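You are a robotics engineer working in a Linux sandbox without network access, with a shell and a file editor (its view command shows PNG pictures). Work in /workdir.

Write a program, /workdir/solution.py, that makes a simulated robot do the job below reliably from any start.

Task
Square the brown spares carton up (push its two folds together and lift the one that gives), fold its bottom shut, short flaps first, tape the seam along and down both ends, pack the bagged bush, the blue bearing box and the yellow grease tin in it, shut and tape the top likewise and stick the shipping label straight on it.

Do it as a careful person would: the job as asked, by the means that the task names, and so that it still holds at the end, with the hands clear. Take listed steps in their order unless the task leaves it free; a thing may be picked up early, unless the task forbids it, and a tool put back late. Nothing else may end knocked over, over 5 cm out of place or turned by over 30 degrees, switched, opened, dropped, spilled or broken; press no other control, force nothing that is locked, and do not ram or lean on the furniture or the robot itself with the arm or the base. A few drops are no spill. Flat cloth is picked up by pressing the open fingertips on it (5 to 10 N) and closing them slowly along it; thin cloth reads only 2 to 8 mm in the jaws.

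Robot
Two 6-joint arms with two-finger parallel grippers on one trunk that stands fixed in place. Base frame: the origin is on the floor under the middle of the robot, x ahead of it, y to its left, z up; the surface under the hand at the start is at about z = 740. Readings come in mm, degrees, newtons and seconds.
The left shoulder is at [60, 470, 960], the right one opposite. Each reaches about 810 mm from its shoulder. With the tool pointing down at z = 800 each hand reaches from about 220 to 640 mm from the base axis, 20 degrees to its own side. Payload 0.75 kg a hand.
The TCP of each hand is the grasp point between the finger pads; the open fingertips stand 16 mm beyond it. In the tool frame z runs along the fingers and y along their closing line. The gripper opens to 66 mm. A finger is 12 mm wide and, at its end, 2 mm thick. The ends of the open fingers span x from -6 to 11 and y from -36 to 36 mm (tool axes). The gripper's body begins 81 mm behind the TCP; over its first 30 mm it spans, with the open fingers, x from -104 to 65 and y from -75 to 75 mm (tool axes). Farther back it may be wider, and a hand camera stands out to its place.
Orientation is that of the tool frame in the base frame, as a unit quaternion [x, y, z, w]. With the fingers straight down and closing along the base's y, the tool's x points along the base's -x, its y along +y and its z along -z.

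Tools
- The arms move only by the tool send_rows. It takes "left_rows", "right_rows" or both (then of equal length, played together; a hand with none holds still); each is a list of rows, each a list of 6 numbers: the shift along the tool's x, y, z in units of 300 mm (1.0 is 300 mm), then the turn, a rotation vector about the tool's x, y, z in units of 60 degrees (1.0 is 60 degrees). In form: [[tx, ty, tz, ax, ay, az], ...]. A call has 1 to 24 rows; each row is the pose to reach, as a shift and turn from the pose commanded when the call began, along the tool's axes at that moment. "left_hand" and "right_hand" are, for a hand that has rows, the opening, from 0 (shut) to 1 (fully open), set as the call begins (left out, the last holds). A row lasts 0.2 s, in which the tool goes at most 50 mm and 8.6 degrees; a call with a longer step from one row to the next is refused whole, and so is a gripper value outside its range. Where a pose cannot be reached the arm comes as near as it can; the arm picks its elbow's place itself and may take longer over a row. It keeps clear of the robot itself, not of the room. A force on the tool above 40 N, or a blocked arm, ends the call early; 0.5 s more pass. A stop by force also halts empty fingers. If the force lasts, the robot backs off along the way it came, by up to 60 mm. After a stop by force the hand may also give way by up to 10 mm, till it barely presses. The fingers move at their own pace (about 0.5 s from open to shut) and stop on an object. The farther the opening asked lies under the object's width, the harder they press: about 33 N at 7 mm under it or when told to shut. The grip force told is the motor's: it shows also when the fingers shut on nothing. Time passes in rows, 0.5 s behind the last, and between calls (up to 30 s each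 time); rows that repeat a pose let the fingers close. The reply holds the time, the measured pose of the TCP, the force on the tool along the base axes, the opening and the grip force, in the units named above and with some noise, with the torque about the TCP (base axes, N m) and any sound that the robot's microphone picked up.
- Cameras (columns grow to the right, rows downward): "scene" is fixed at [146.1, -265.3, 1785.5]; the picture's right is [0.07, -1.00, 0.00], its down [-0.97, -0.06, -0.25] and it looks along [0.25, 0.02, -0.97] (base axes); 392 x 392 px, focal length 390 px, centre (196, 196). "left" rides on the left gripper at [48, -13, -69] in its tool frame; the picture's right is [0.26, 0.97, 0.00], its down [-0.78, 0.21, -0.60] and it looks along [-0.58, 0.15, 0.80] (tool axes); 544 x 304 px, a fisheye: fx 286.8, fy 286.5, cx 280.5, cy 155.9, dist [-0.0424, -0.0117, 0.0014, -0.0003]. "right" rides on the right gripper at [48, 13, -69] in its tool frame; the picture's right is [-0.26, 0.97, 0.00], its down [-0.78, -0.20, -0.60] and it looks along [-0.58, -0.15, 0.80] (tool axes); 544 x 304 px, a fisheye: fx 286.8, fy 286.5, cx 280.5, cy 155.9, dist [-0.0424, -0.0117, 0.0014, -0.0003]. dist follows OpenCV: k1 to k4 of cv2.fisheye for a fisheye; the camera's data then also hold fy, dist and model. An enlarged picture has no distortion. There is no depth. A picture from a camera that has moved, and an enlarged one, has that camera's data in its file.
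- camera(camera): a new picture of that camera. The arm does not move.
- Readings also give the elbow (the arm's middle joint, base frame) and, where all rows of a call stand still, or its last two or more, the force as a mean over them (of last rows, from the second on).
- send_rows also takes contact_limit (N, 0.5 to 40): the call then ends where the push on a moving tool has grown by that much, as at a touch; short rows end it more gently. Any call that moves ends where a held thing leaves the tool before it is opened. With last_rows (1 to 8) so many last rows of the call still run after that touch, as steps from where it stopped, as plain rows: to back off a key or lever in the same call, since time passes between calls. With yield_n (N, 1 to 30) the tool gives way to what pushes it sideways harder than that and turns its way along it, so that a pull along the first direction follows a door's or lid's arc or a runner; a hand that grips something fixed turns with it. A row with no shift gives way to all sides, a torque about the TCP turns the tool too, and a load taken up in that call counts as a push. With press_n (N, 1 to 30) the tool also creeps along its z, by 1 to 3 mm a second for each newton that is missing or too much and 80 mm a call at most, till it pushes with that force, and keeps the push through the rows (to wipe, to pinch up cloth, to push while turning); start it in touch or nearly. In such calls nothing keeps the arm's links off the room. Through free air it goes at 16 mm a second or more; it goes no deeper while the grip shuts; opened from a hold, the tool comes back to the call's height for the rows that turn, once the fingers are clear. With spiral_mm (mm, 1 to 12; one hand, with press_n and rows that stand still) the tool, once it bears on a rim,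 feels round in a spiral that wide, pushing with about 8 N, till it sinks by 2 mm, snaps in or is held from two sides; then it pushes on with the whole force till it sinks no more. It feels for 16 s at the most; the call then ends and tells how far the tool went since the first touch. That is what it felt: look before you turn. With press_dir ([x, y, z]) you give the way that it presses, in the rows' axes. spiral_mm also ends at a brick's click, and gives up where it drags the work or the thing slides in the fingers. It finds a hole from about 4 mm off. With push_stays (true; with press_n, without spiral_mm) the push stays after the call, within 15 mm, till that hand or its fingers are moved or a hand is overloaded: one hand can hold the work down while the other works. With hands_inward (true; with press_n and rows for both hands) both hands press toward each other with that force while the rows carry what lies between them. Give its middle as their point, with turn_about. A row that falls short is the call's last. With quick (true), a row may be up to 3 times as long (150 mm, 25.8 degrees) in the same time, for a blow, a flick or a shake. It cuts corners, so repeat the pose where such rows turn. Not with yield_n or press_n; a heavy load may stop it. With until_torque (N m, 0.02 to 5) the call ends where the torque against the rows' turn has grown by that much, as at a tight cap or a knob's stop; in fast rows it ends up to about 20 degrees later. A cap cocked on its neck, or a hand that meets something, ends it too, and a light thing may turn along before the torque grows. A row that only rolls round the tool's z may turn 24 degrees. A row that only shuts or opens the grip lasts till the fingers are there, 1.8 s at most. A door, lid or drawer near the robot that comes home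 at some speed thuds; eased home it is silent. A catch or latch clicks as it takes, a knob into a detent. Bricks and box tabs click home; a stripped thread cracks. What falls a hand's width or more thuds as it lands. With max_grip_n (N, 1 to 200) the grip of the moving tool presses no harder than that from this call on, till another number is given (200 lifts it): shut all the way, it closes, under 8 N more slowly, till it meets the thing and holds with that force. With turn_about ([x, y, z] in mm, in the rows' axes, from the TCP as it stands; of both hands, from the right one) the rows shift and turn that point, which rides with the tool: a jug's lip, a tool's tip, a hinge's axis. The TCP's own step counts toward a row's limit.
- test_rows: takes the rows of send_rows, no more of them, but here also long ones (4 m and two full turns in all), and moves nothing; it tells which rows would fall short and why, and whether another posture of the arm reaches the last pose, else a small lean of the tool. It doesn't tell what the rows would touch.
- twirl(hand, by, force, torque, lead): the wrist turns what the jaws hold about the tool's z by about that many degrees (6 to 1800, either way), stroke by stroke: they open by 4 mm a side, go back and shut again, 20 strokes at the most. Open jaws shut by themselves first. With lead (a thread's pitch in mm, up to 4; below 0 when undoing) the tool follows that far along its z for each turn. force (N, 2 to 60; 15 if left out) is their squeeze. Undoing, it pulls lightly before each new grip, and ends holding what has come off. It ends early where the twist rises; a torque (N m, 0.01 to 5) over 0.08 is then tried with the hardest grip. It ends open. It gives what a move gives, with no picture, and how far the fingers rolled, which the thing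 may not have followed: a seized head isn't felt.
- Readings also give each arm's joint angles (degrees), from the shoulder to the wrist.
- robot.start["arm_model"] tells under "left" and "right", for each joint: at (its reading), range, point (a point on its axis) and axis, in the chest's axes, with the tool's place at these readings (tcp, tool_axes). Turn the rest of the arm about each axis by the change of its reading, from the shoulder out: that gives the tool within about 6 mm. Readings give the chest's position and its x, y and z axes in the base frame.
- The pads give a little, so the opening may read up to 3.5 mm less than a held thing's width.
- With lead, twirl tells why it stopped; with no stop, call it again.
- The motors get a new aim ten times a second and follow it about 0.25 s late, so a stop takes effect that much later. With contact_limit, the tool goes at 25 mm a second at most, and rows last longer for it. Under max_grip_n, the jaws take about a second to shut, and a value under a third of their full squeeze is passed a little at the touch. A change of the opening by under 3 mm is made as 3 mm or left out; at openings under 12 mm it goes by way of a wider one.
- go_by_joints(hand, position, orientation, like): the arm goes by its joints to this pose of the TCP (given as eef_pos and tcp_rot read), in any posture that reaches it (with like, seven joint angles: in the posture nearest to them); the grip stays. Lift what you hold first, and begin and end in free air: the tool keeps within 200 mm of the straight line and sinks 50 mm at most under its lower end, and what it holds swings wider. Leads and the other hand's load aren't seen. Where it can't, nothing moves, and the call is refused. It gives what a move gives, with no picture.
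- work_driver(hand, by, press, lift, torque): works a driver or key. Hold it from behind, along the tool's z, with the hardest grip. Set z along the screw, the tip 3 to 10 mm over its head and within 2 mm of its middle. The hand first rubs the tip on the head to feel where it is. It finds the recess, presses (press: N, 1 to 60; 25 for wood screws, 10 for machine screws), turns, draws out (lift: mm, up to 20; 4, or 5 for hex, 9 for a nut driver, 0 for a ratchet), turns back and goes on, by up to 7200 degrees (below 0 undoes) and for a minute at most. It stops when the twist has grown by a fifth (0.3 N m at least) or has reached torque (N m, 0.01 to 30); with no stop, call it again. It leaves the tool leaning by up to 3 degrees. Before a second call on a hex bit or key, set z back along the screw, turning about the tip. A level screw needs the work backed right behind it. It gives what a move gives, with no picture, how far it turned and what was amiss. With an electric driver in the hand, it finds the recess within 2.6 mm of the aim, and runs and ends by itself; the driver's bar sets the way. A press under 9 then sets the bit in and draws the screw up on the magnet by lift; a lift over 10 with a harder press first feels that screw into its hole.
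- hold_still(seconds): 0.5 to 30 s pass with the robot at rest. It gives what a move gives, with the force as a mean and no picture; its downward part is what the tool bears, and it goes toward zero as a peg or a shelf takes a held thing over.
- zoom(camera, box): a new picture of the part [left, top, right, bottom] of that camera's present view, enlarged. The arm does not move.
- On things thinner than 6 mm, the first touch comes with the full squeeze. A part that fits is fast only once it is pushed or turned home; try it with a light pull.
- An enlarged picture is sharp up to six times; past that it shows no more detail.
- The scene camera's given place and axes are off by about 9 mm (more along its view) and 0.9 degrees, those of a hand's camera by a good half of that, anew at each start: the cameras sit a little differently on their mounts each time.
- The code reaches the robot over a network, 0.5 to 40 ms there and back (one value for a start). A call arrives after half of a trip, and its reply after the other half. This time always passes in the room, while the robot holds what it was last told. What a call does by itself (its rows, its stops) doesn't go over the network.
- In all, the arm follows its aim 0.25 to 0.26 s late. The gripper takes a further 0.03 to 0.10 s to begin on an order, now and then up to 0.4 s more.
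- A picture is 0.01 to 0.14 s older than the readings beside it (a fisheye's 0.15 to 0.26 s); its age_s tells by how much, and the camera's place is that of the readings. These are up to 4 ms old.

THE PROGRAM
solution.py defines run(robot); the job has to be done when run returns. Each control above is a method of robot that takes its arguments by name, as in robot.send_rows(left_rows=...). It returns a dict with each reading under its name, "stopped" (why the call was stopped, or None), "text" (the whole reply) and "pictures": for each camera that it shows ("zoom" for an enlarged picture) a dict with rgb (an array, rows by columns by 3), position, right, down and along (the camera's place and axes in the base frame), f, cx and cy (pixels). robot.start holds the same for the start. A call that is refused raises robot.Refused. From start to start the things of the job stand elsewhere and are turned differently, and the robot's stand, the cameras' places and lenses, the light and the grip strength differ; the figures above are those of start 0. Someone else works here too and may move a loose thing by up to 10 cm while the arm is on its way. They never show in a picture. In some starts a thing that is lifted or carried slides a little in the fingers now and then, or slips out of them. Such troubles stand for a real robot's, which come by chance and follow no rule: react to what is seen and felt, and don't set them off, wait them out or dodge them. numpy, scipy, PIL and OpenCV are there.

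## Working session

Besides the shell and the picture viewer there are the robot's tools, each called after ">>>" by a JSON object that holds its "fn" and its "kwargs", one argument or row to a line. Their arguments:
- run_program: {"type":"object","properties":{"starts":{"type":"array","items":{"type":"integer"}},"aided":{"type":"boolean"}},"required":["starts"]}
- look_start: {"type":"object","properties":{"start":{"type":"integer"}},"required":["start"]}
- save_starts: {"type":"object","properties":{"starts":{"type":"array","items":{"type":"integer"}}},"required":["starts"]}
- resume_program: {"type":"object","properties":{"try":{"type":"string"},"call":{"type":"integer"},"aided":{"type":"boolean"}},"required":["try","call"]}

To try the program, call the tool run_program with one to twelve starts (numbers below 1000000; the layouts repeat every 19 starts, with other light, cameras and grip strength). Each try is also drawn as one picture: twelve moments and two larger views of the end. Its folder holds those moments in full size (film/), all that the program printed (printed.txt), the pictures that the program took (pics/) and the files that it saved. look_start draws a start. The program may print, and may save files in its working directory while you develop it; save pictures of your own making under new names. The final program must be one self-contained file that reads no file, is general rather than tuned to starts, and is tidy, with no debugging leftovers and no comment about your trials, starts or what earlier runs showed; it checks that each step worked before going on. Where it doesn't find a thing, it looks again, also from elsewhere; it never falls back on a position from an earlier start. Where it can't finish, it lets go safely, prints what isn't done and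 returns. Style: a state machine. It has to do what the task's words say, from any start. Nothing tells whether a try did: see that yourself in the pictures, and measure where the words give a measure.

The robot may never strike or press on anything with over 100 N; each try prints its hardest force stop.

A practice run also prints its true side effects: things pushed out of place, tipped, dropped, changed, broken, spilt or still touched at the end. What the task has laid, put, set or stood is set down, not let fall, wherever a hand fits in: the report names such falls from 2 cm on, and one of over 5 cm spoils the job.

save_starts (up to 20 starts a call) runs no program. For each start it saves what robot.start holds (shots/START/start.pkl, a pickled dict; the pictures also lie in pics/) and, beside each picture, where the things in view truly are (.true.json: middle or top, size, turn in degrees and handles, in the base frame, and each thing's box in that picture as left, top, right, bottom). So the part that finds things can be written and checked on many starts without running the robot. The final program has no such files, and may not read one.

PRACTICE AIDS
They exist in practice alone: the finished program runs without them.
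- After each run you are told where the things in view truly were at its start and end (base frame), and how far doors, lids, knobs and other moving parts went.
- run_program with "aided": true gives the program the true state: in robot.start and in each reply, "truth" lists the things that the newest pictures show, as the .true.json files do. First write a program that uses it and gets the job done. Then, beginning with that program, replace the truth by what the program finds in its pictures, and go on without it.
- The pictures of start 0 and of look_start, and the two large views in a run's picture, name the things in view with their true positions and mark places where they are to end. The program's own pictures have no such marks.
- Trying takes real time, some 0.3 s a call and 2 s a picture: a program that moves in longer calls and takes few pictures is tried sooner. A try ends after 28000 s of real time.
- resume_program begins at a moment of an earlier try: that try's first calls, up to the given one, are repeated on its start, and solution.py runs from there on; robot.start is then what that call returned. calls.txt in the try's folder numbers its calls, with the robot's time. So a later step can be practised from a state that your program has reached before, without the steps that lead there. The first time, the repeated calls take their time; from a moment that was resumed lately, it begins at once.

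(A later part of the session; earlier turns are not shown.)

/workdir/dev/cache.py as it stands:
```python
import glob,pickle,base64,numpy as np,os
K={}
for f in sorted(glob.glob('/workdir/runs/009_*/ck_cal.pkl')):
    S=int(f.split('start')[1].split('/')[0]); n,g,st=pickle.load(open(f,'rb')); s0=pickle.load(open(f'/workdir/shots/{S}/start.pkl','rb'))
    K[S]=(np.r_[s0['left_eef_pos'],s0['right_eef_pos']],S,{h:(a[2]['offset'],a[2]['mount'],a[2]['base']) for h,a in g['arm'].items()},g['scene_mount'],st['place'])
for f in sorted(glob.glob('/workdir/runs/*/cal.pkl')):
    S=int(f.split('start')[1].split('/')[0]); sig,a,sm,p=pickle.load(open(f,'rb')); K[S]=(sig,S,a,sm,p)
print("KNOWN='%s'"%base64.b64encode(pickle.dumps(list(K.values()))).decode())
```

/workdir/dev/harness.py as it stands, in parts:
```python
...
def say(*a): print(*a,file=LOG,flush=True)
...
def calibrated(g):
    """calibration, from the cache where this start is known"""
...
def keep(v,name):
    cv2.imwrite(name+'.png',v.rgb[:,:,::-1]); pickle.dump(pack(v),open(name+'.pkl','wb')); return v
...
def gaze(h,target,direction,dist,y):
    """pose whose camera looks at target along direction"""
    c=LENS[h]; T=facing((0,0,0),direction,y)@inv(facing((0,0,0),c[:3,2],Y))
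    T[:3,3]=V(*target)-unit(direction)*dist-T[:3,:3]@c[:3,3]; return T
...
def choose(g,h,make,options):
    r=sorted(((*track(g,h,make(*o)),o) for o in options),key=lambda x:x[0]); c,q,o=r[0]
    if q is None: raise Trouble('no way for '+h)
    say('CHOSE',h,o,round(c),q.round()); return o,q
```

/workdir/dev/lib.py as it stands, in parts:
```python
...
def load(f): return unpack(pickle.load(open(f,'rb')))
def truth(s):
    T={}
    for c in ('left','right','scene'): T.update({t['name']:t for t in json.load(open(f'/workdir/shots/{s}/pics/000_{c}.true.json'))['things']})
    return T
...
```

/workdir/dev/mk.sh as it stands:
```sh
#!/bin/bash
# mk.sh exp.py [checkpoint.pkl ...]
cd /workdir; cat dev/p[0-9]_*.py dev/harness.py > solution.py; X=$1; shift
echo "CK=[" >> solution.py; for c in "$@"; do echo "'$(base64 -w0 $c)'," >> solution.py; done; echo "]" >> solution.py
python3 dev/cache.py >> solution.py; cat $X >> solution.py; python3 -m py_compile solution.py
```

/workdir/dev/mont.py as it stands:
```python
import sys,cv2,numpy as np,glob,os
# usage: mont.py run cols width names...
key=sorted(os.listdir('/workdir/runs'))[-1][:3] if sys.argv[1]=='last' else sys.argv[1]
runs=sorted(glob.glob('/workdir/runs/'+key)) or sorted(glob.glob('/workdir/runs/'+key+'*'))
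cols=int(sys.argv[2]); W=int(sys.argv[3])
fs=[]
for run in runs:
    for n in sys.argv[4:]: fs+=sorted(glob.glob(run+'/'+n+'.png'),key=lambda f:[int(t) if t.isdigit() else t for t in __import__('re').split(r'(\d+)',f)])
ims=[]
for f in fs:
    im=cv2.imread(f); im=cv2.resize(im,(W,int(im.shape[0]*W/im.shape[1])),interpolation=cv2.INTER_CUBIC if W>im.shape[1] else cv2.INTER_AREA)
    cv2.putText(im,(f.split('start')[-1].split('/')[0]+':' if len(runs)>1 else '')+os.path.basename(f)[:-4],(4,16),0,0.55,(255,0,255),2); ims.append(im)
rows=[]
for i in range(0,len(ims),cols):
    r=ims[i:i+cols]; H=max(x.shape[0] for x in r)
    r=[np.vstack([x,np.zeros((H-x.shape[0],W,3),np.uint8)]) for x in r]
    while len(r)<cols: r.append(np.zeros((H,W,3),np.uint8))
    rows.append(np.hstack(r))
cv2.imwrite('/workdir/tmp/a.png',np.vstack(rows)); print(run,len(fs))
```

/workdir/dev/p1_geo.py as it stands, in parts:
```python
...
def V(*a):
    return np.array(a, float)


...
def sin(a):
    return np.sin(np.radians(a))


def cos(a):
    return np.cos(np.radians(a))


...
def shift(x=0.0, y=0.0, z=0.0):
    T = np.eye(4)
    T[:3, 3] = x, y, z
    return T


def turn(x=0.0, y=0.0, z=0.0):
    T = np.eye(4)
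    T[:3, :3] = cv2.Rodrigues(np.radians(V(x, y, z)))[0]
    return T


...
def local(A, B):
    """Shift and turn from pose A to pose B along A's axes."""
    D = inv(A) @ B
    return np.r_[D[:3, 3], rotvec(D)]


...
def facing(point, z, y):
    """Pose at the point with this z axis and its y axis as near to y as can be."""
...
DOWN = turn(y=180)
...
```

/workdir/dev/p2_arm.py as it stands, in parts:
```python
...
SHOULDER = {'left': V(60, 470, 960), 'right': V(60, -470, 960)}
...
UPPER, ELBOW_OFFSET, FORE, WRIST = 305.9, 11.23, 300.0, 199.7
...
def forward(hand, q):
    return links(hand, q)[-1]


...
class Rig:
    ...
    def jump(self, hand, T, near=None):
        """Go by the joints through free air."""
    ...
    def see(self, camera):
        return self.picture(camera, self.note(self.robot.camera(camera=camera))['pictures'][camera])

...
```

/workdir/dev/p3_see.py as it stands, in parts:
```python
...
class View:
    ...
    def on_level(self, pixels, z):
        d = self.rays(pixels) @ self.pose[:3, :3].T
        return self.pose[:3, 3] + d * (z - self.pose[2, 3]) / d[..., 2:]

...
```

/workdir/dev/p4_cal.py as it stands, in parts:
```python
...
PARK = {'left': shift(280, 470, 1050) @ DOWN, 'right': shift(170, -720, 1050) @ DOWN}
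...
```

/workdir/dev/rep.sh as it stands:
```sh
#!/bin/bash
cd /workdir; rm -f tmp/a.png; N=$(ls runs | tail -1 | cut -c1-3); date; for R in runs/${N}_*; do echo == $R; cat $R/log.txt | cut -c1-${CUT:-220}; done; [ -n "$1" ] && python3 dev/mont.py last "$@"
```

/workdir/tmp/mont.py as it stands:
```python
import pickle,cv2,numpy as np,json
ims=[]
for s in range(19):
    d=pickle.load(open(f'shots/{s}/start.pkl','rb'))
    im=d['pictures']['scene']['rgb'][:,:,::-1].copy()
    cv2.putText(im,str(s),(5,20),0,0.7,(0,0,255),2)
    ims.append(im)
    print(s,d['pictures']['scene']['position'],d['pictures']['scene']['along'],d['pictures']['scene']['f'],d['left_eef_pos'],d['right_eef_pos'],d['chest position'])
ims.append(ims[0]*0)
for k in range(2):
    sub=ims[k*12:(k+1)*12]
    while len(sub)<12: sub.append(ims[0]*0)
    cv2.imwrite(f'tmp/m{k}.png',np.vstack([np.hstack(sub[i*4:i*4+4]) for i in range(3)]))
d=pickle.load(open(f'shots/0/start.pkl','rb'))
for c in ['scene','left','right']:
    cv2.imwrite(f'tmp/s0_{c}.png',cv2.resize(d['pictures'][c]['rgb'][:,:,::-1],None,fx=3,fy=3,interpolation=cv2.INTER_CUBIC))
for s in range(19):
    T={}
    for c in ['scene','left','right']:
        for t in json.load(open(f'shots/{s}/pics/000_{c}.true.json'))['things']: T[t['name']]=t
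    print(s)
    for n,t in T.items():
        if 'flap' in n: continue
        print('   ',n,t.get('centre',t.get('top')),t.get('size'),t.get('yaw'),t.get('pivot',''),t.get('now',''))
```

View /workdir/tmp/a.png

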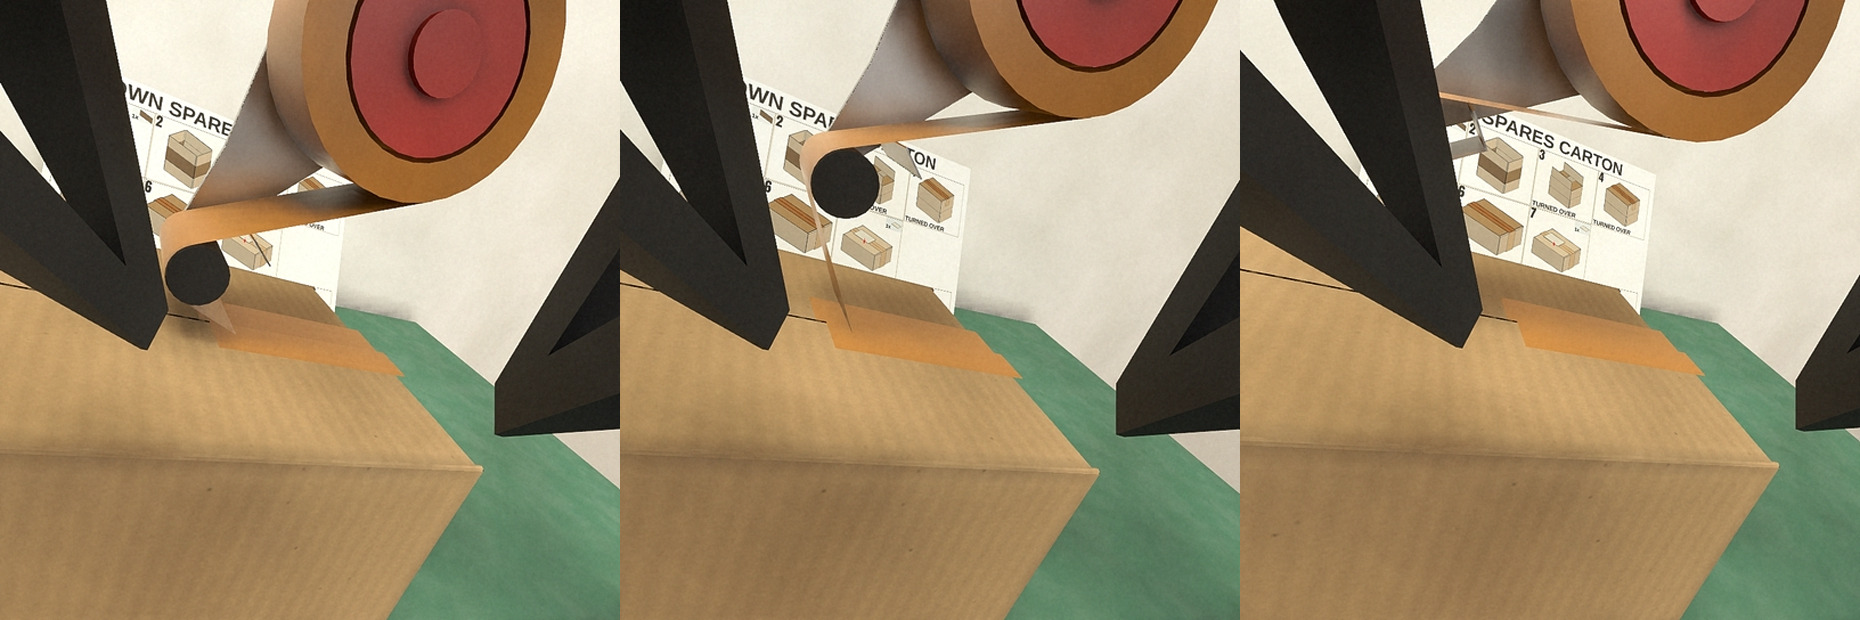

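```bash
cd /workdir; cat > dev/e12.py <<'EOF'
def probe(g,h,Ts):
    T0=forward(h,g.arm[h].sent)
    r=g.robot.test_rows(**{h+'_rows':[(local(T0,T)/np.repeat([300,60],3)).tolist() for T in Ts]}); return r
def main(g,st):
    calibrated(g)
    g.jump('left',PARK['left']); g.jump('right',shift(300,-200,1080)@DOWN)
    for x,y in ((100,-100),(150,-100),(170,-100),(190,-100),(210,-100),(150,-300)):
        r=probe(g,'right',[shift(x,y,z)@turn(z=180)@DOWN for z in (1080,1000,980,960,950,940,930,920,910,900,880,860,840,800)]); say(x,y,r['text'][:500])
    say(r.keys())
    g.jump('right',PARK['right'])
    for i,(t,d) in enumerate((((170,0,880),V(-0.3,-1,-0.45)),((170,100,880),V(-0.8,-0.5,-0.7)))):
        def make(y): return [gaze('left',V(*t),d,300,V(*y))]
        o,q=choose(g,'left',make,[((cos(a),sin(a),0),) for a in range(0,360,30)]); g.jump('left',make(*o)[0],q); keep(g.see('left'),'v%d'%i)
    keep(g.see('scene'),'v2')
EOF
dev/mk.sh dev/e12.py && python3 dev/dry.py 13 | tail -3
```

```text
CHOSE left ((np.float64(0.5000000000000001), np.float64(-0.8660254037844386), 0),) 9 [  46.  -14.  130.   32.   46. -100.]
CHOSE left ((np.float64(0.8660254037844384), np.float64(-0.5000000000000004), 0),) 11 [  41.   19.   79.   13.  103. -100.]
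t 12 calls 14
```

>>> {"fn": "run_program", "kwargs": {
  "starts": [13]
}}

```text
start 13: the program ran to its end; ended at 10 s after 14 calls; force stops 0; side effects: none; picture: runs/030_start13/film.png
truly, at the start (base frame, mm): brown spares carton middle [370.0, -145.0, 742.0], turned -90.0 degrees; bagged bush middle [369.0, 117.0, 760.0], turned 138.0 degrees; brown spares carton inside top [325.0, -145.0, 828.0], turned -90.0 degrees; blue bearing box middle [284.0, 238.0, 751.0], turned -159.0 degrees; yellow grease tin middle [261.0, 49.0, 755.0], turned -103.0 degrees; shipping label middle [500.0, 80.0, 815.0], turned -90.0 degrees; label feeder middle [526.0, 80.0, 777.0], turned -90.0 degrees; brown spares carton left bottom flap middle [280.0, -110.0, 749.0], turned to 0.0 degrees (shut 90.0, open 0.0); brown spares carton left wall middle [370.0, -110.0, 749.0], turned to 2.0 degrees (shut 90.0, open 0.0); brown spares carton front bottom flap middle [276.0, -145.0, 742.0], turned to 0.0 degrees (shut 90.0, open 0.0); brown spares carton left top flap middle [460.0, -110.0, 749.0], turned to 0.0 degrees (shut 90.0, open 0.0); brown spares carton back bottom flap middle [276.0, -315.0, 752.0], turned to 0.0 degrees (shut 90.0, open 0.0); brown spares carton back wall middle [370.0, -315.0, 752.0], turned to 178.0 degrees (shut 90.0, open 0.0); brown spares carton front top flap middle [464.0, -145.0, 742.0], turned to 0.0 degrees (shut 90.0, open 0.0); brown spares carton back top flap middle [464.0, -315.0, 752.0], turned to 0.0 degrees (shut 90.0, open 0.0)
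truly, at the end (base frame, mm): brown spares carton middle [370.0, -145.0, 742.0], turned -90.0 degrees; bagged bush middle [369.0, 117.0, 760.0], turned 138.0 degrees; brown spares carton inside top [325.0, -145.0, 828.0], turned -90.0 degrees; blue bearing box middle [284.0, 238.0, 751.0], turned -159.0 degrees; yellow grease tin middle [261.0, 49.0, 755.0], turned -103.0 degrees; shipping label middle [500.0, 80.0, 815.0], turned -90.0 degrees; label feeder middle [526.0, 80.0, 777.0], turned -90.0 degrees; brown spares carton left bottom flap middle [280.0, -110.0, 749.0], turned to 0.0 degrees (shut 90.0, open 0.0); brown spares carton left wall middle [370.0, -110.0, 749.0], turned to 2.0 degrees (shut 90.0, open 0.0); red tape gun middle [399.0, -566.0, 769.0], turned 10.0 degrees; brown spares carton left top flap middle [460.0, -110.0, 749.0], turned to 0.0 degrees (shut 90.0, open 0.0); brown spares carton front bottom flap middle [276.0, -145.0, 742.0], turned to 0.0 degrees (shut 90.0, open 0.0)
truly, parts that move: brown spares carton left bottom flap turns from 90 (shut) to 0 (open) degrees: 0 at the start, 0 to 0 on the way, 0 at the end; brown spares carton left wall turns from 90 (shut) to 0 (open) degrees: 2 at the start, 2 to 2 on the way, 2 at the end; brown spares carton front bottom flap turns from 90 (shut) to 0 (open) degrees: 0 at the start, 0 to 0 on the way, 0 at the end; brown spares carton left top flap turns from 90 (shut) to 0 (open) degrees: 0 at the start, 0 to 0 on the way, 0 at the end; brown spares carton back bottom flap turns from 90 (shut) to 0 (open) degrees: 0 at the start, 0 to 0 on the way, 0 at the end; brown spares carton back wall turns from 90 (shut) to 0 (open) degrees: 178 at the start, 178 to 178 on the way, 178 at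 the end; brown spares carton front top flap turns from 90 (shut) to 0 (open) degrees: 0 at the start, 0 to 0 on the way, 0 at the end; brown spares carton back top flap turns from 90 (shut) to 0 (open) degrees: 0 at the start, 0 to 0 on the way, 0 at the end
```

```bash
cd /workdir; CUT=520 dev/rep.sh 3 500 'v?'
```

```text
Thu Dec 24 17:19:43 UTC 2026
== runs/030_start13
100 -100 right hand would fall short: row 1, 2, 3, 4, 5, 6, 7, 8, 9, 10, 11, 12, 13, 14 (row 1: joint 6 at its end (1 is at the shoulder); short by 95.0 mm and 74.0 degrees; no clear posture reaches the last pose from here)
150 -100 right hand would fall short: row 1, 2, 3, 4, 5, 6, 7, 8, 9, 10, 11, 12, 13, 14 (row 1: joint 6 at its end (1 is at the shoulder); short by 74.0 mm and 71.0 degrees; no clear posture reaches the last pose from here)
170 -100 right hand would fall short: row 1, 2, 3, 4, 5, 6, 7, 8, 9, 10, 11, 12, 13, 14 (row 1: joint 6 at its end (1 is at the shoulder); short by 66.0 mm and 69.0 degrees; no clear posture reaches the last pose from here)
190 -100 right hand would fall short: row 1, 2, 3, 4, 5, 6, 7, 8, 9, 10, 11, 12, 13, 14 (row 1: joint 6 at its end (1 is at the shoulder); short by 58.0 mm and 68.0 degrees; no clear posture reaches the last pose from here; it does with the tool turned by [0.0, 15.0, 0.0] degrees about the base axes)
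210 -100 right hand would fall short: row 1, 2, 3, 4, 5, 6, 7, 8, 9, 10, 11, 12, 13, 14 (row 1: joint 6 at its end (1 is at the shoulder); short by 52.0 mm and 66.0 degrees; another posture of the arm reaches the last pose)
150 -300 right hand would fall short: row 1, 2, 3, 4, 5, 6, 7, 8, 9, 10, 11, 12, 13, 14 (row 1: joint 6 at its end (1 is at the shoulder); short by 61.0 mm and 60.0 degrees; no clear posture reaches the last pose from here)
dict_keys(['stopped', 'text', 'right hand would fall short', 'pictures'])
CHOSE left ((np.float64(0.5000000000000001), np.float64(-0.8660254037844386), 0),) 9 [  46.  -14.  130.   32.   46. -100.]
CHOSE left ((np.float64(0.8660254037844384), np.float64(-0.5000000000000004), 0),) 11 [  41.   19.   79.   13.  103. -100.]
/workdir/runs/030_start13 3
```

```bash
cd /workdir; python3 - <<'EOF'
s=open('dev/e12.py').read()
s=s[:s.index("    for x,y in")]+'''    zs=(1080,1000,990,980,970,960,950,940,930,920,910,900,890,880,870,860,850,840,820,800)
    for x,y in ((60,-100),(100,-100),(140,-100),(160,-100),(170,-100),(180,-100),(190,-100),(200,-100),(210,-100),(220,-100),(240,-100),(150,-250),(190,-250)):
        r=probe(g,'right',[shift(x,y,z)@DOWN for z in zs]); t=r['text']; say(x,y,t[t.find('row'):t.find('row')+7],t[t.find('('):][:110])
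'''
open('dev/e12.py','w').write(s)
EOF
dev/mk.sh dev/e12.py
```

```text
(no output)
```

View /workdir/tmp/a.png

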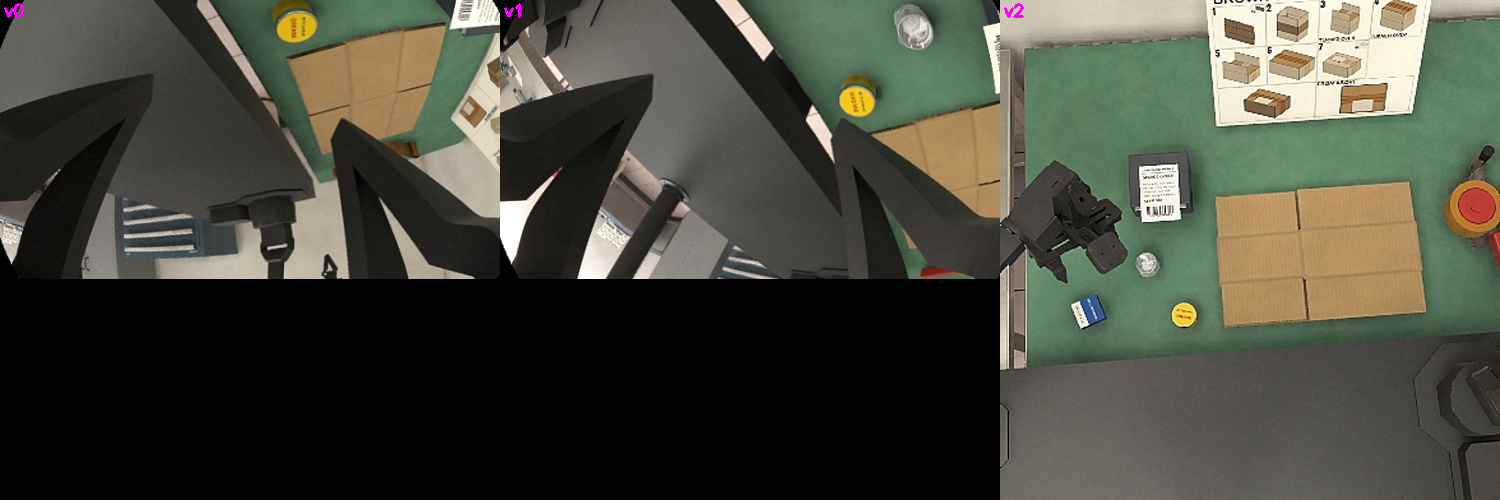

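>>> {"fn": "run_program", "kwargs": {
  "starts": [13],
  "aided": true
}}

```text
start 13: the program ran to its end; ended at 3 s after 15 calls; force stops 0; side effects: none; picture: runs/031_start13/film.png
truly, at the start (base frame, mm): brown spares carton middle [370.0, -145.0, 742.0], turned -90.0 degrees; bagged bush middle [369.0, 117.0, 760.0], turned 138.0 degrees; brown spares carton inside top [325.0, -145.0, 828.0], turned -90.0 degrees; blue bearing box middle [284.0, 238.0, 751.0], turned -159.0 degrees; yellow grease tin middle [261.0, 49.0, 755.0], turned -103.0 degrees; shipping label middle [500.0, 80.0, 815.0], turned -90.0 degrees; label feeder middle [526.0, 80.0, 777.0], turned -90.0 degrees; brown spares carton left bottom flap middle [280.0, -110.0, 749.0], turned to 0.0 degrees (shut 90.0, open 0.0); brown spares carton left wall middle [370.0, -110.0, 749.0], turned to 2.0 degrees (shut 90.0, open 0.0); brown spares carton front bottom flap middle [276.0, -145.0, 742.0], turned to 0.0 degrees (shut 90.0, open 0.0); brown spares carton left top flap middle [460.0, -110.0, 749.0], turned to 0.0 degrees (shut 90.0, open 0.0); brown spares carton back bottom flap middle [276.0, -315.0, 752.0], turned to 0.0 degrees (shut 90.0, open 0.0); brown spares carton back wall middle [370.0, -315.0, 752.0], turned to 178.0 degrees (shut 90.0, open 0.0); brown spares carton front top flap middle [464.0, -145.0, 742.0], turned to 0.0 degrees (shut 90.0, open 0.0); brown spares carton back top flap middle [464.0, -315.0, 752.0], turned to 0.0 degrees (shut 90.0, open 0.0)
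truly, at the end (base frame, mm): brown spares carton middle [370.0, -145.0, 742.0], turned -90.0 degrees; bagged bush middle [369.0, 117.0, 760.0], turned 138.0 degrees; brown spares carton inside top [325.0, -145.0, 828.0], turned -90.0 degrees; blue bearing box middle [284.0, 238.0, 751.0], turned -159.0 degrees; yellow grease tin middle [261.0, 49.0, 755.0], turned -103.0 degrees; shipping label middle [500.0, 80.0, 815.0], turned -90.0 degrees; green tote tag middle [270.0, 655.0, 783.0], turned -90.0 degrees; brown spares carton front bottom flap middle [276.0, -145.0, 742.0], turned to 0.0 degrees (shut 90.0, open 0.0); brown spares carton left bottom flap middle [280.0, -110.0, 749.0], turned to 0.0 degrees (shut 90.0, open 0.0); brown spares carton back bottom flap middle [276.0, -315.0, 752.0], turned to 0.0 degrees (shut 90.0, open 0.0); brown spares carton left wall middle [370.0, -110.0, 749.0], turned to 2.0 degrees (shut 90.0, open 0.0); cross divider middle [435.0, 618.0, 768.0], turned 0.0 degrees; brown spares carton back wall middle [370.0, -315.0, 752.0], turned to 178.0 degrees (shut 90.0, open 0.0); cross divider middle [435.0, 666.0, 768.0], turned 0.0 degrees; brown spares carton left top flap middle [460.0, -110.0, 749.0], turned to 0.0 degrees (shut 90.0, open 0.0); brown spares carton front top flap middle [464.0, -145.0, 742.0], turned to 0.0 degrees (shut 90.0, open 0.0)
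truly, parts that move: brown spares carton left bottom flap turns from 90 (shut) to 0 (open) degrees: 0 at the start, 0 to 0 on the way, 0 at the end; brown spares carton left wall turns from 90 (shut) to 0 (open) degrees: 2 at the start, 2 to 2 on the way, 2 at the end; brown spares carton front bottom flap turns from 90 (shut) to 0 (open) degrees: 0 at the start, 0 to 0 on the way, 0 at the end; brown spares carton left top flap turns from 90 (shut) to 0 (open) degrees: 0 at the start, 0 to 0 on the way, 0 at the end; brown spares carton back bottom flap turns from 90 (shut) to 0 (open) degrees: 0 at the start, 0 to 0 on the way, 0 at the end; brown spares carton back wall turns from 90 (shut) to 0 (open) degrees: 178 at the start, 178 to 178 on the way, 178 at the end; brown spares carton front top flap turns from 90 (shut) to 0 (open) degrees: 0 at the start, 0 to 0 on the way, 0 at the end; brown spares carton back top flap turns from 90 (shut) to 0 (open) degrees: 0 at the start, 0 to 0 on the way, 0 at the end
```

```bash
cd /workdir; dev/rep.sh
```

```text
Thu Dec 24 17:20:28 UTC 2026
== runs/031_start13
60 -100 row 18, (row 18: the arm would meet the robot's body; short by 12.0 mm and 0.0 degrees; no clear posture reaches the l
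100 -100 row 18, (row 18: the arm would meet the robot's body; short by 13.0 mm and 0.0 degrees; no clear posture reaches the l
140 -100 row 18, (row 18: the arm would meet the robot's body; short by 13.0 mm and 0.0 degrees; no clear posture reaches the l
160 -100 row 18, (row 18: the arm would meet the robot's body; short by 13.0 mm and 0.0 degrees; no clear posture reaches the l
170 -100 row 18, (row 18: the arm would meet the robot's body; short by 13.0 mm and 0.0 degrees; no clear posture reaches the l
180 -100 row 18, (row 18: the arm would meet the robot's body; short by 13.0 mm and 0.0 degrees; no clear posture reaches the l
190 -100 row 19, (row 19: the arm would meet the robot's body; short by 10.0 mm and 0.0 degrees; no clear posture reaches the l
200 -100 row is  h
210 -100 row is  h
220 -100 row is  h
240 -100 row is  h
150 -250 row 18, (row 18: the arm would meet the robot's body; short by 13.0 mm and 0.0 degrees; no clear posture reaches the l
190 -250 row 19, (row 19: the arm would meet the robot's body; short by 14.0 mm and 0.0 degrees; no clear posture reaches the l
```

```bash
cd /workdir; cat > dev/t7.py <<'EOF'
exec(open('/workdir/dev/lib.py').read())
v=load('runs/030_start13/v1.pkl'); print('mast',v.on_level(V(190,205),830))
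H=shift(-80,-27,-6)@turn(y=-35)@DOWN
def gunat(p,lean):
    T=np.eye(4); T[:3,:3]=np.column_stack([-Z,-Y,-X]); return shift(*p)@turn(x=-lean)@T@shift(-104,60)
def slack(h,T): return 606-norm(T[:3,3]-T[:3,2]*WRIST-SHOULDER[h])
def tipat(p,u,y): return facing(p,u,y)@shift(-3,0,-16)
for xc in (290,330,380):
  for yaw in (0,10,20,30):
    out=[]
    for yc in (-100,-130,-160,-190,-220,-250):
        S=shift(xc,yc,740)@turn(z=yaw)
        gun=min(slack('right',S@gunat((0,y,z),a)@H) for y,z,a in ((136,140,45),(124,203,30)))
        lng=max(min(slack('left',S@tipat(V(x*k,0,z),V(0,-sin(50),-cos(50)),X)) for x,z in ((110,258),(20,191))) for k in (1,-1))
        sh=slack('left',S@tipat(V(0,56,180),V(0,-sin(35),-cos(35)),X))
        out.append('%4d/%4d/%4d'%(gun,lng,sh))
    print(xc,yaw,' | '.join(out))
EOF
python3 dev/t7.py; python3 - <<'EOF'
exec(open('/workdir/dev/lib.py').read())
for s in range(19):
    T=truth(s); print(s,[ (n.split()[-1][:4],[int(x) for x in t['centre'][:2]],int(t.get('yaw',0))) for n,t in T.items() if any(k in n for k in ('feeder','bush','bearing','tin','gun'))])
print(sorted({n for s in range(19) for n in truth(s) if 'carton' not in n}))
EOF
```

```text
mast [-217.4    6.3  830. ]
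290 0 -108/ 134/ 130 |  -79/ 108/ 105 |  -50/  82/  79 |  -21/  55/  53 |    7/  28/  27 |   36/   0/   0
290 10  -73/ 132/ 142 |  -44/ 105/ 116 |  -15/  77/  89 |   13/  49/  63 |   42/  21/  36 |   71/  -6/   9
290 20  -33/ 112/ 147 |   -4/  84/ 120 |   24/  57/  93 |   52/  32/  66 |   81/   7/  38 |  110/ -17/  10
290 30    9/ 125/ 144 |   38/ 101/ 117 |   67/  77/  90 |   95/  52/  62 |  123/  27/  34 |  151/   1/   5
330 0 -113/ 115/ 109 |  -84/  90/  85 |  -55/  64/  60 |  -27/  38/  35 |    1/  12/  10 |   29/ -14/ -15
330 10  -75/ 123/ 123 |  -46/  96/  98 |  -17/  69/  73 |   11/  41/  47 |   39/  14/  21 |   68/ -13/  -5
330 20  -33/ 105/ 130 |   -4/  78/ 105 |   24/  50/  78 |   53/  22/  52 |   82/  -5/  25 |  110/ -33/  -1
330 30   13/ 103/ 131 |   42/  81/ 104 |   70/  57/  77 |   99/  33/  50 |  127/   9/  23 |  156/ -15/  -4
380 0 -123/  88/  80 |  -94/  64/  58 |  -66/  40/  34 |  -38/  15/  10 |   -9/ -10/ -14 |   17/ -36/ -39
380 10  -81/  99/  96 |  -53/  74/  73 |  -24/  49/  49 |    4/  23/  24 |   32/  -2/  -1 |   60/ -28/ -26
380 20  -36/  92/ 106 |   -7/  65/  82 |   21/  38/  57 |   50/  11/  31 |   78/ -16/   5 |  107/ -44/ -20
380 30   13/  74/ 109 |   42/  52/  84 |   71/  30/  58 |   99/   7/  32 |  128/ -16/   5 |  156/ -40/ -21
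0 [('bush', [295, 28], -78), ('box', [350, 136], -157), ('tin', [474, 160], 13), ('feed', [540, 18], -75)]
1 [('bush', [269, 177], 1), ('box', [232, -16], -180), ('tin', [282, 89], -171), ('feed', [444, 45], -91)]
2 [('bush', [319, 103], -63), ('box', [318, 8], -166), ('tin', [414, 170], -103), ('feed', [480, 8], -93)]
3 [('bush', [327, 292], -130), ('box', [441, 125], -31), ('tin', [447, 219], 13), ('feed', [576, 130], -90)]
4 [('bush', [350, 161], -141), ('box', [393, 317], -76), ('tin', [508, 260], -148), ('feed', [505, 113], -104), ('gun', [452, -519], 20)]
5 [('bush', [473, 161], -51), ('box', [450, 46], 78), ('tin', [334, 78], 122), ('feed', [576, 30], -90)]
6 [('bush', [402, 0], -69), ('box', [260, 67], -171), ('tin', [333, 157], 83), ('feed', [526, 30], -90)]
7 [('bush', [479, 24], 2), ('box', [333, 129], 61), ('tin', [444, 146], 51), ('feed', [576, 80], -90), ('gun', [449, -566], 10)]
8 [('bush', [329, 3], -66), ('box', [396, -95], 105), ('tin', [284, 150], -85), ('feed', [512, 1], -97), ('gun', [445, -677], 24)]
9 [('bush', [343, 62], -67), ('box', [235, 46], -34), ('tin', [375, 186], -47), ('feed', [525, 42], -77), ('gun', [348, -599], 13)]
10 [('bush', [431, 41], -36), ('box', [551, 107], -136), ('tin', [454, 125], -27), ('feed', [626, -20], -90)]
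11 [('bush', [462, 65], 175), ('box', [306, 42], -150), ('tin', [328, 162], -43), ('feed', [612, 18], -71), ('gun', [489, -577], -6)]
12 [('bush', [275, 37], -65), ('box', [240, 118], -20), ('tin', [332, 224], 155), ('feed', [403, 31], -74)]
13 [('bush', [369, 117], 138), ('box', [284, 238], -159), ('tin', [261, 49], -103), ('feed', [526, 80], -90)]
14 [('bush', [594, -177], 57), ('box', [340, -8], 168), ('tin', [468, 214], 127), ('feed', [565, 8], -103)]
15 [('bush', [311, 337], 94), ('box', [373, 262], -104), ('tin', [337, 143], -172), ('feed', [476, 180], -90)]
16 [('bush', [390, -87], 17), ('box', [437, 65], 22), ('tin', [299, -51], 149), ('feed', [615, -60], -99), ('gun', [460, -621], 30)]
17 [('bush', [307, -25], 156), ('box', [303, 199], -69), ('tin', [389, 65], 44), ('gun', [435, -604], 3)]
18 [('bush', [367, 85], -115), ('box', [273, 157], -152), ('tin', [394, 191], 133), ('feed', [558, 122], -120)]
['bagged bush', 'blue bearing box', 'label feeder', 'red tape gun', 'shipping label', 'yellow grease tin']
```

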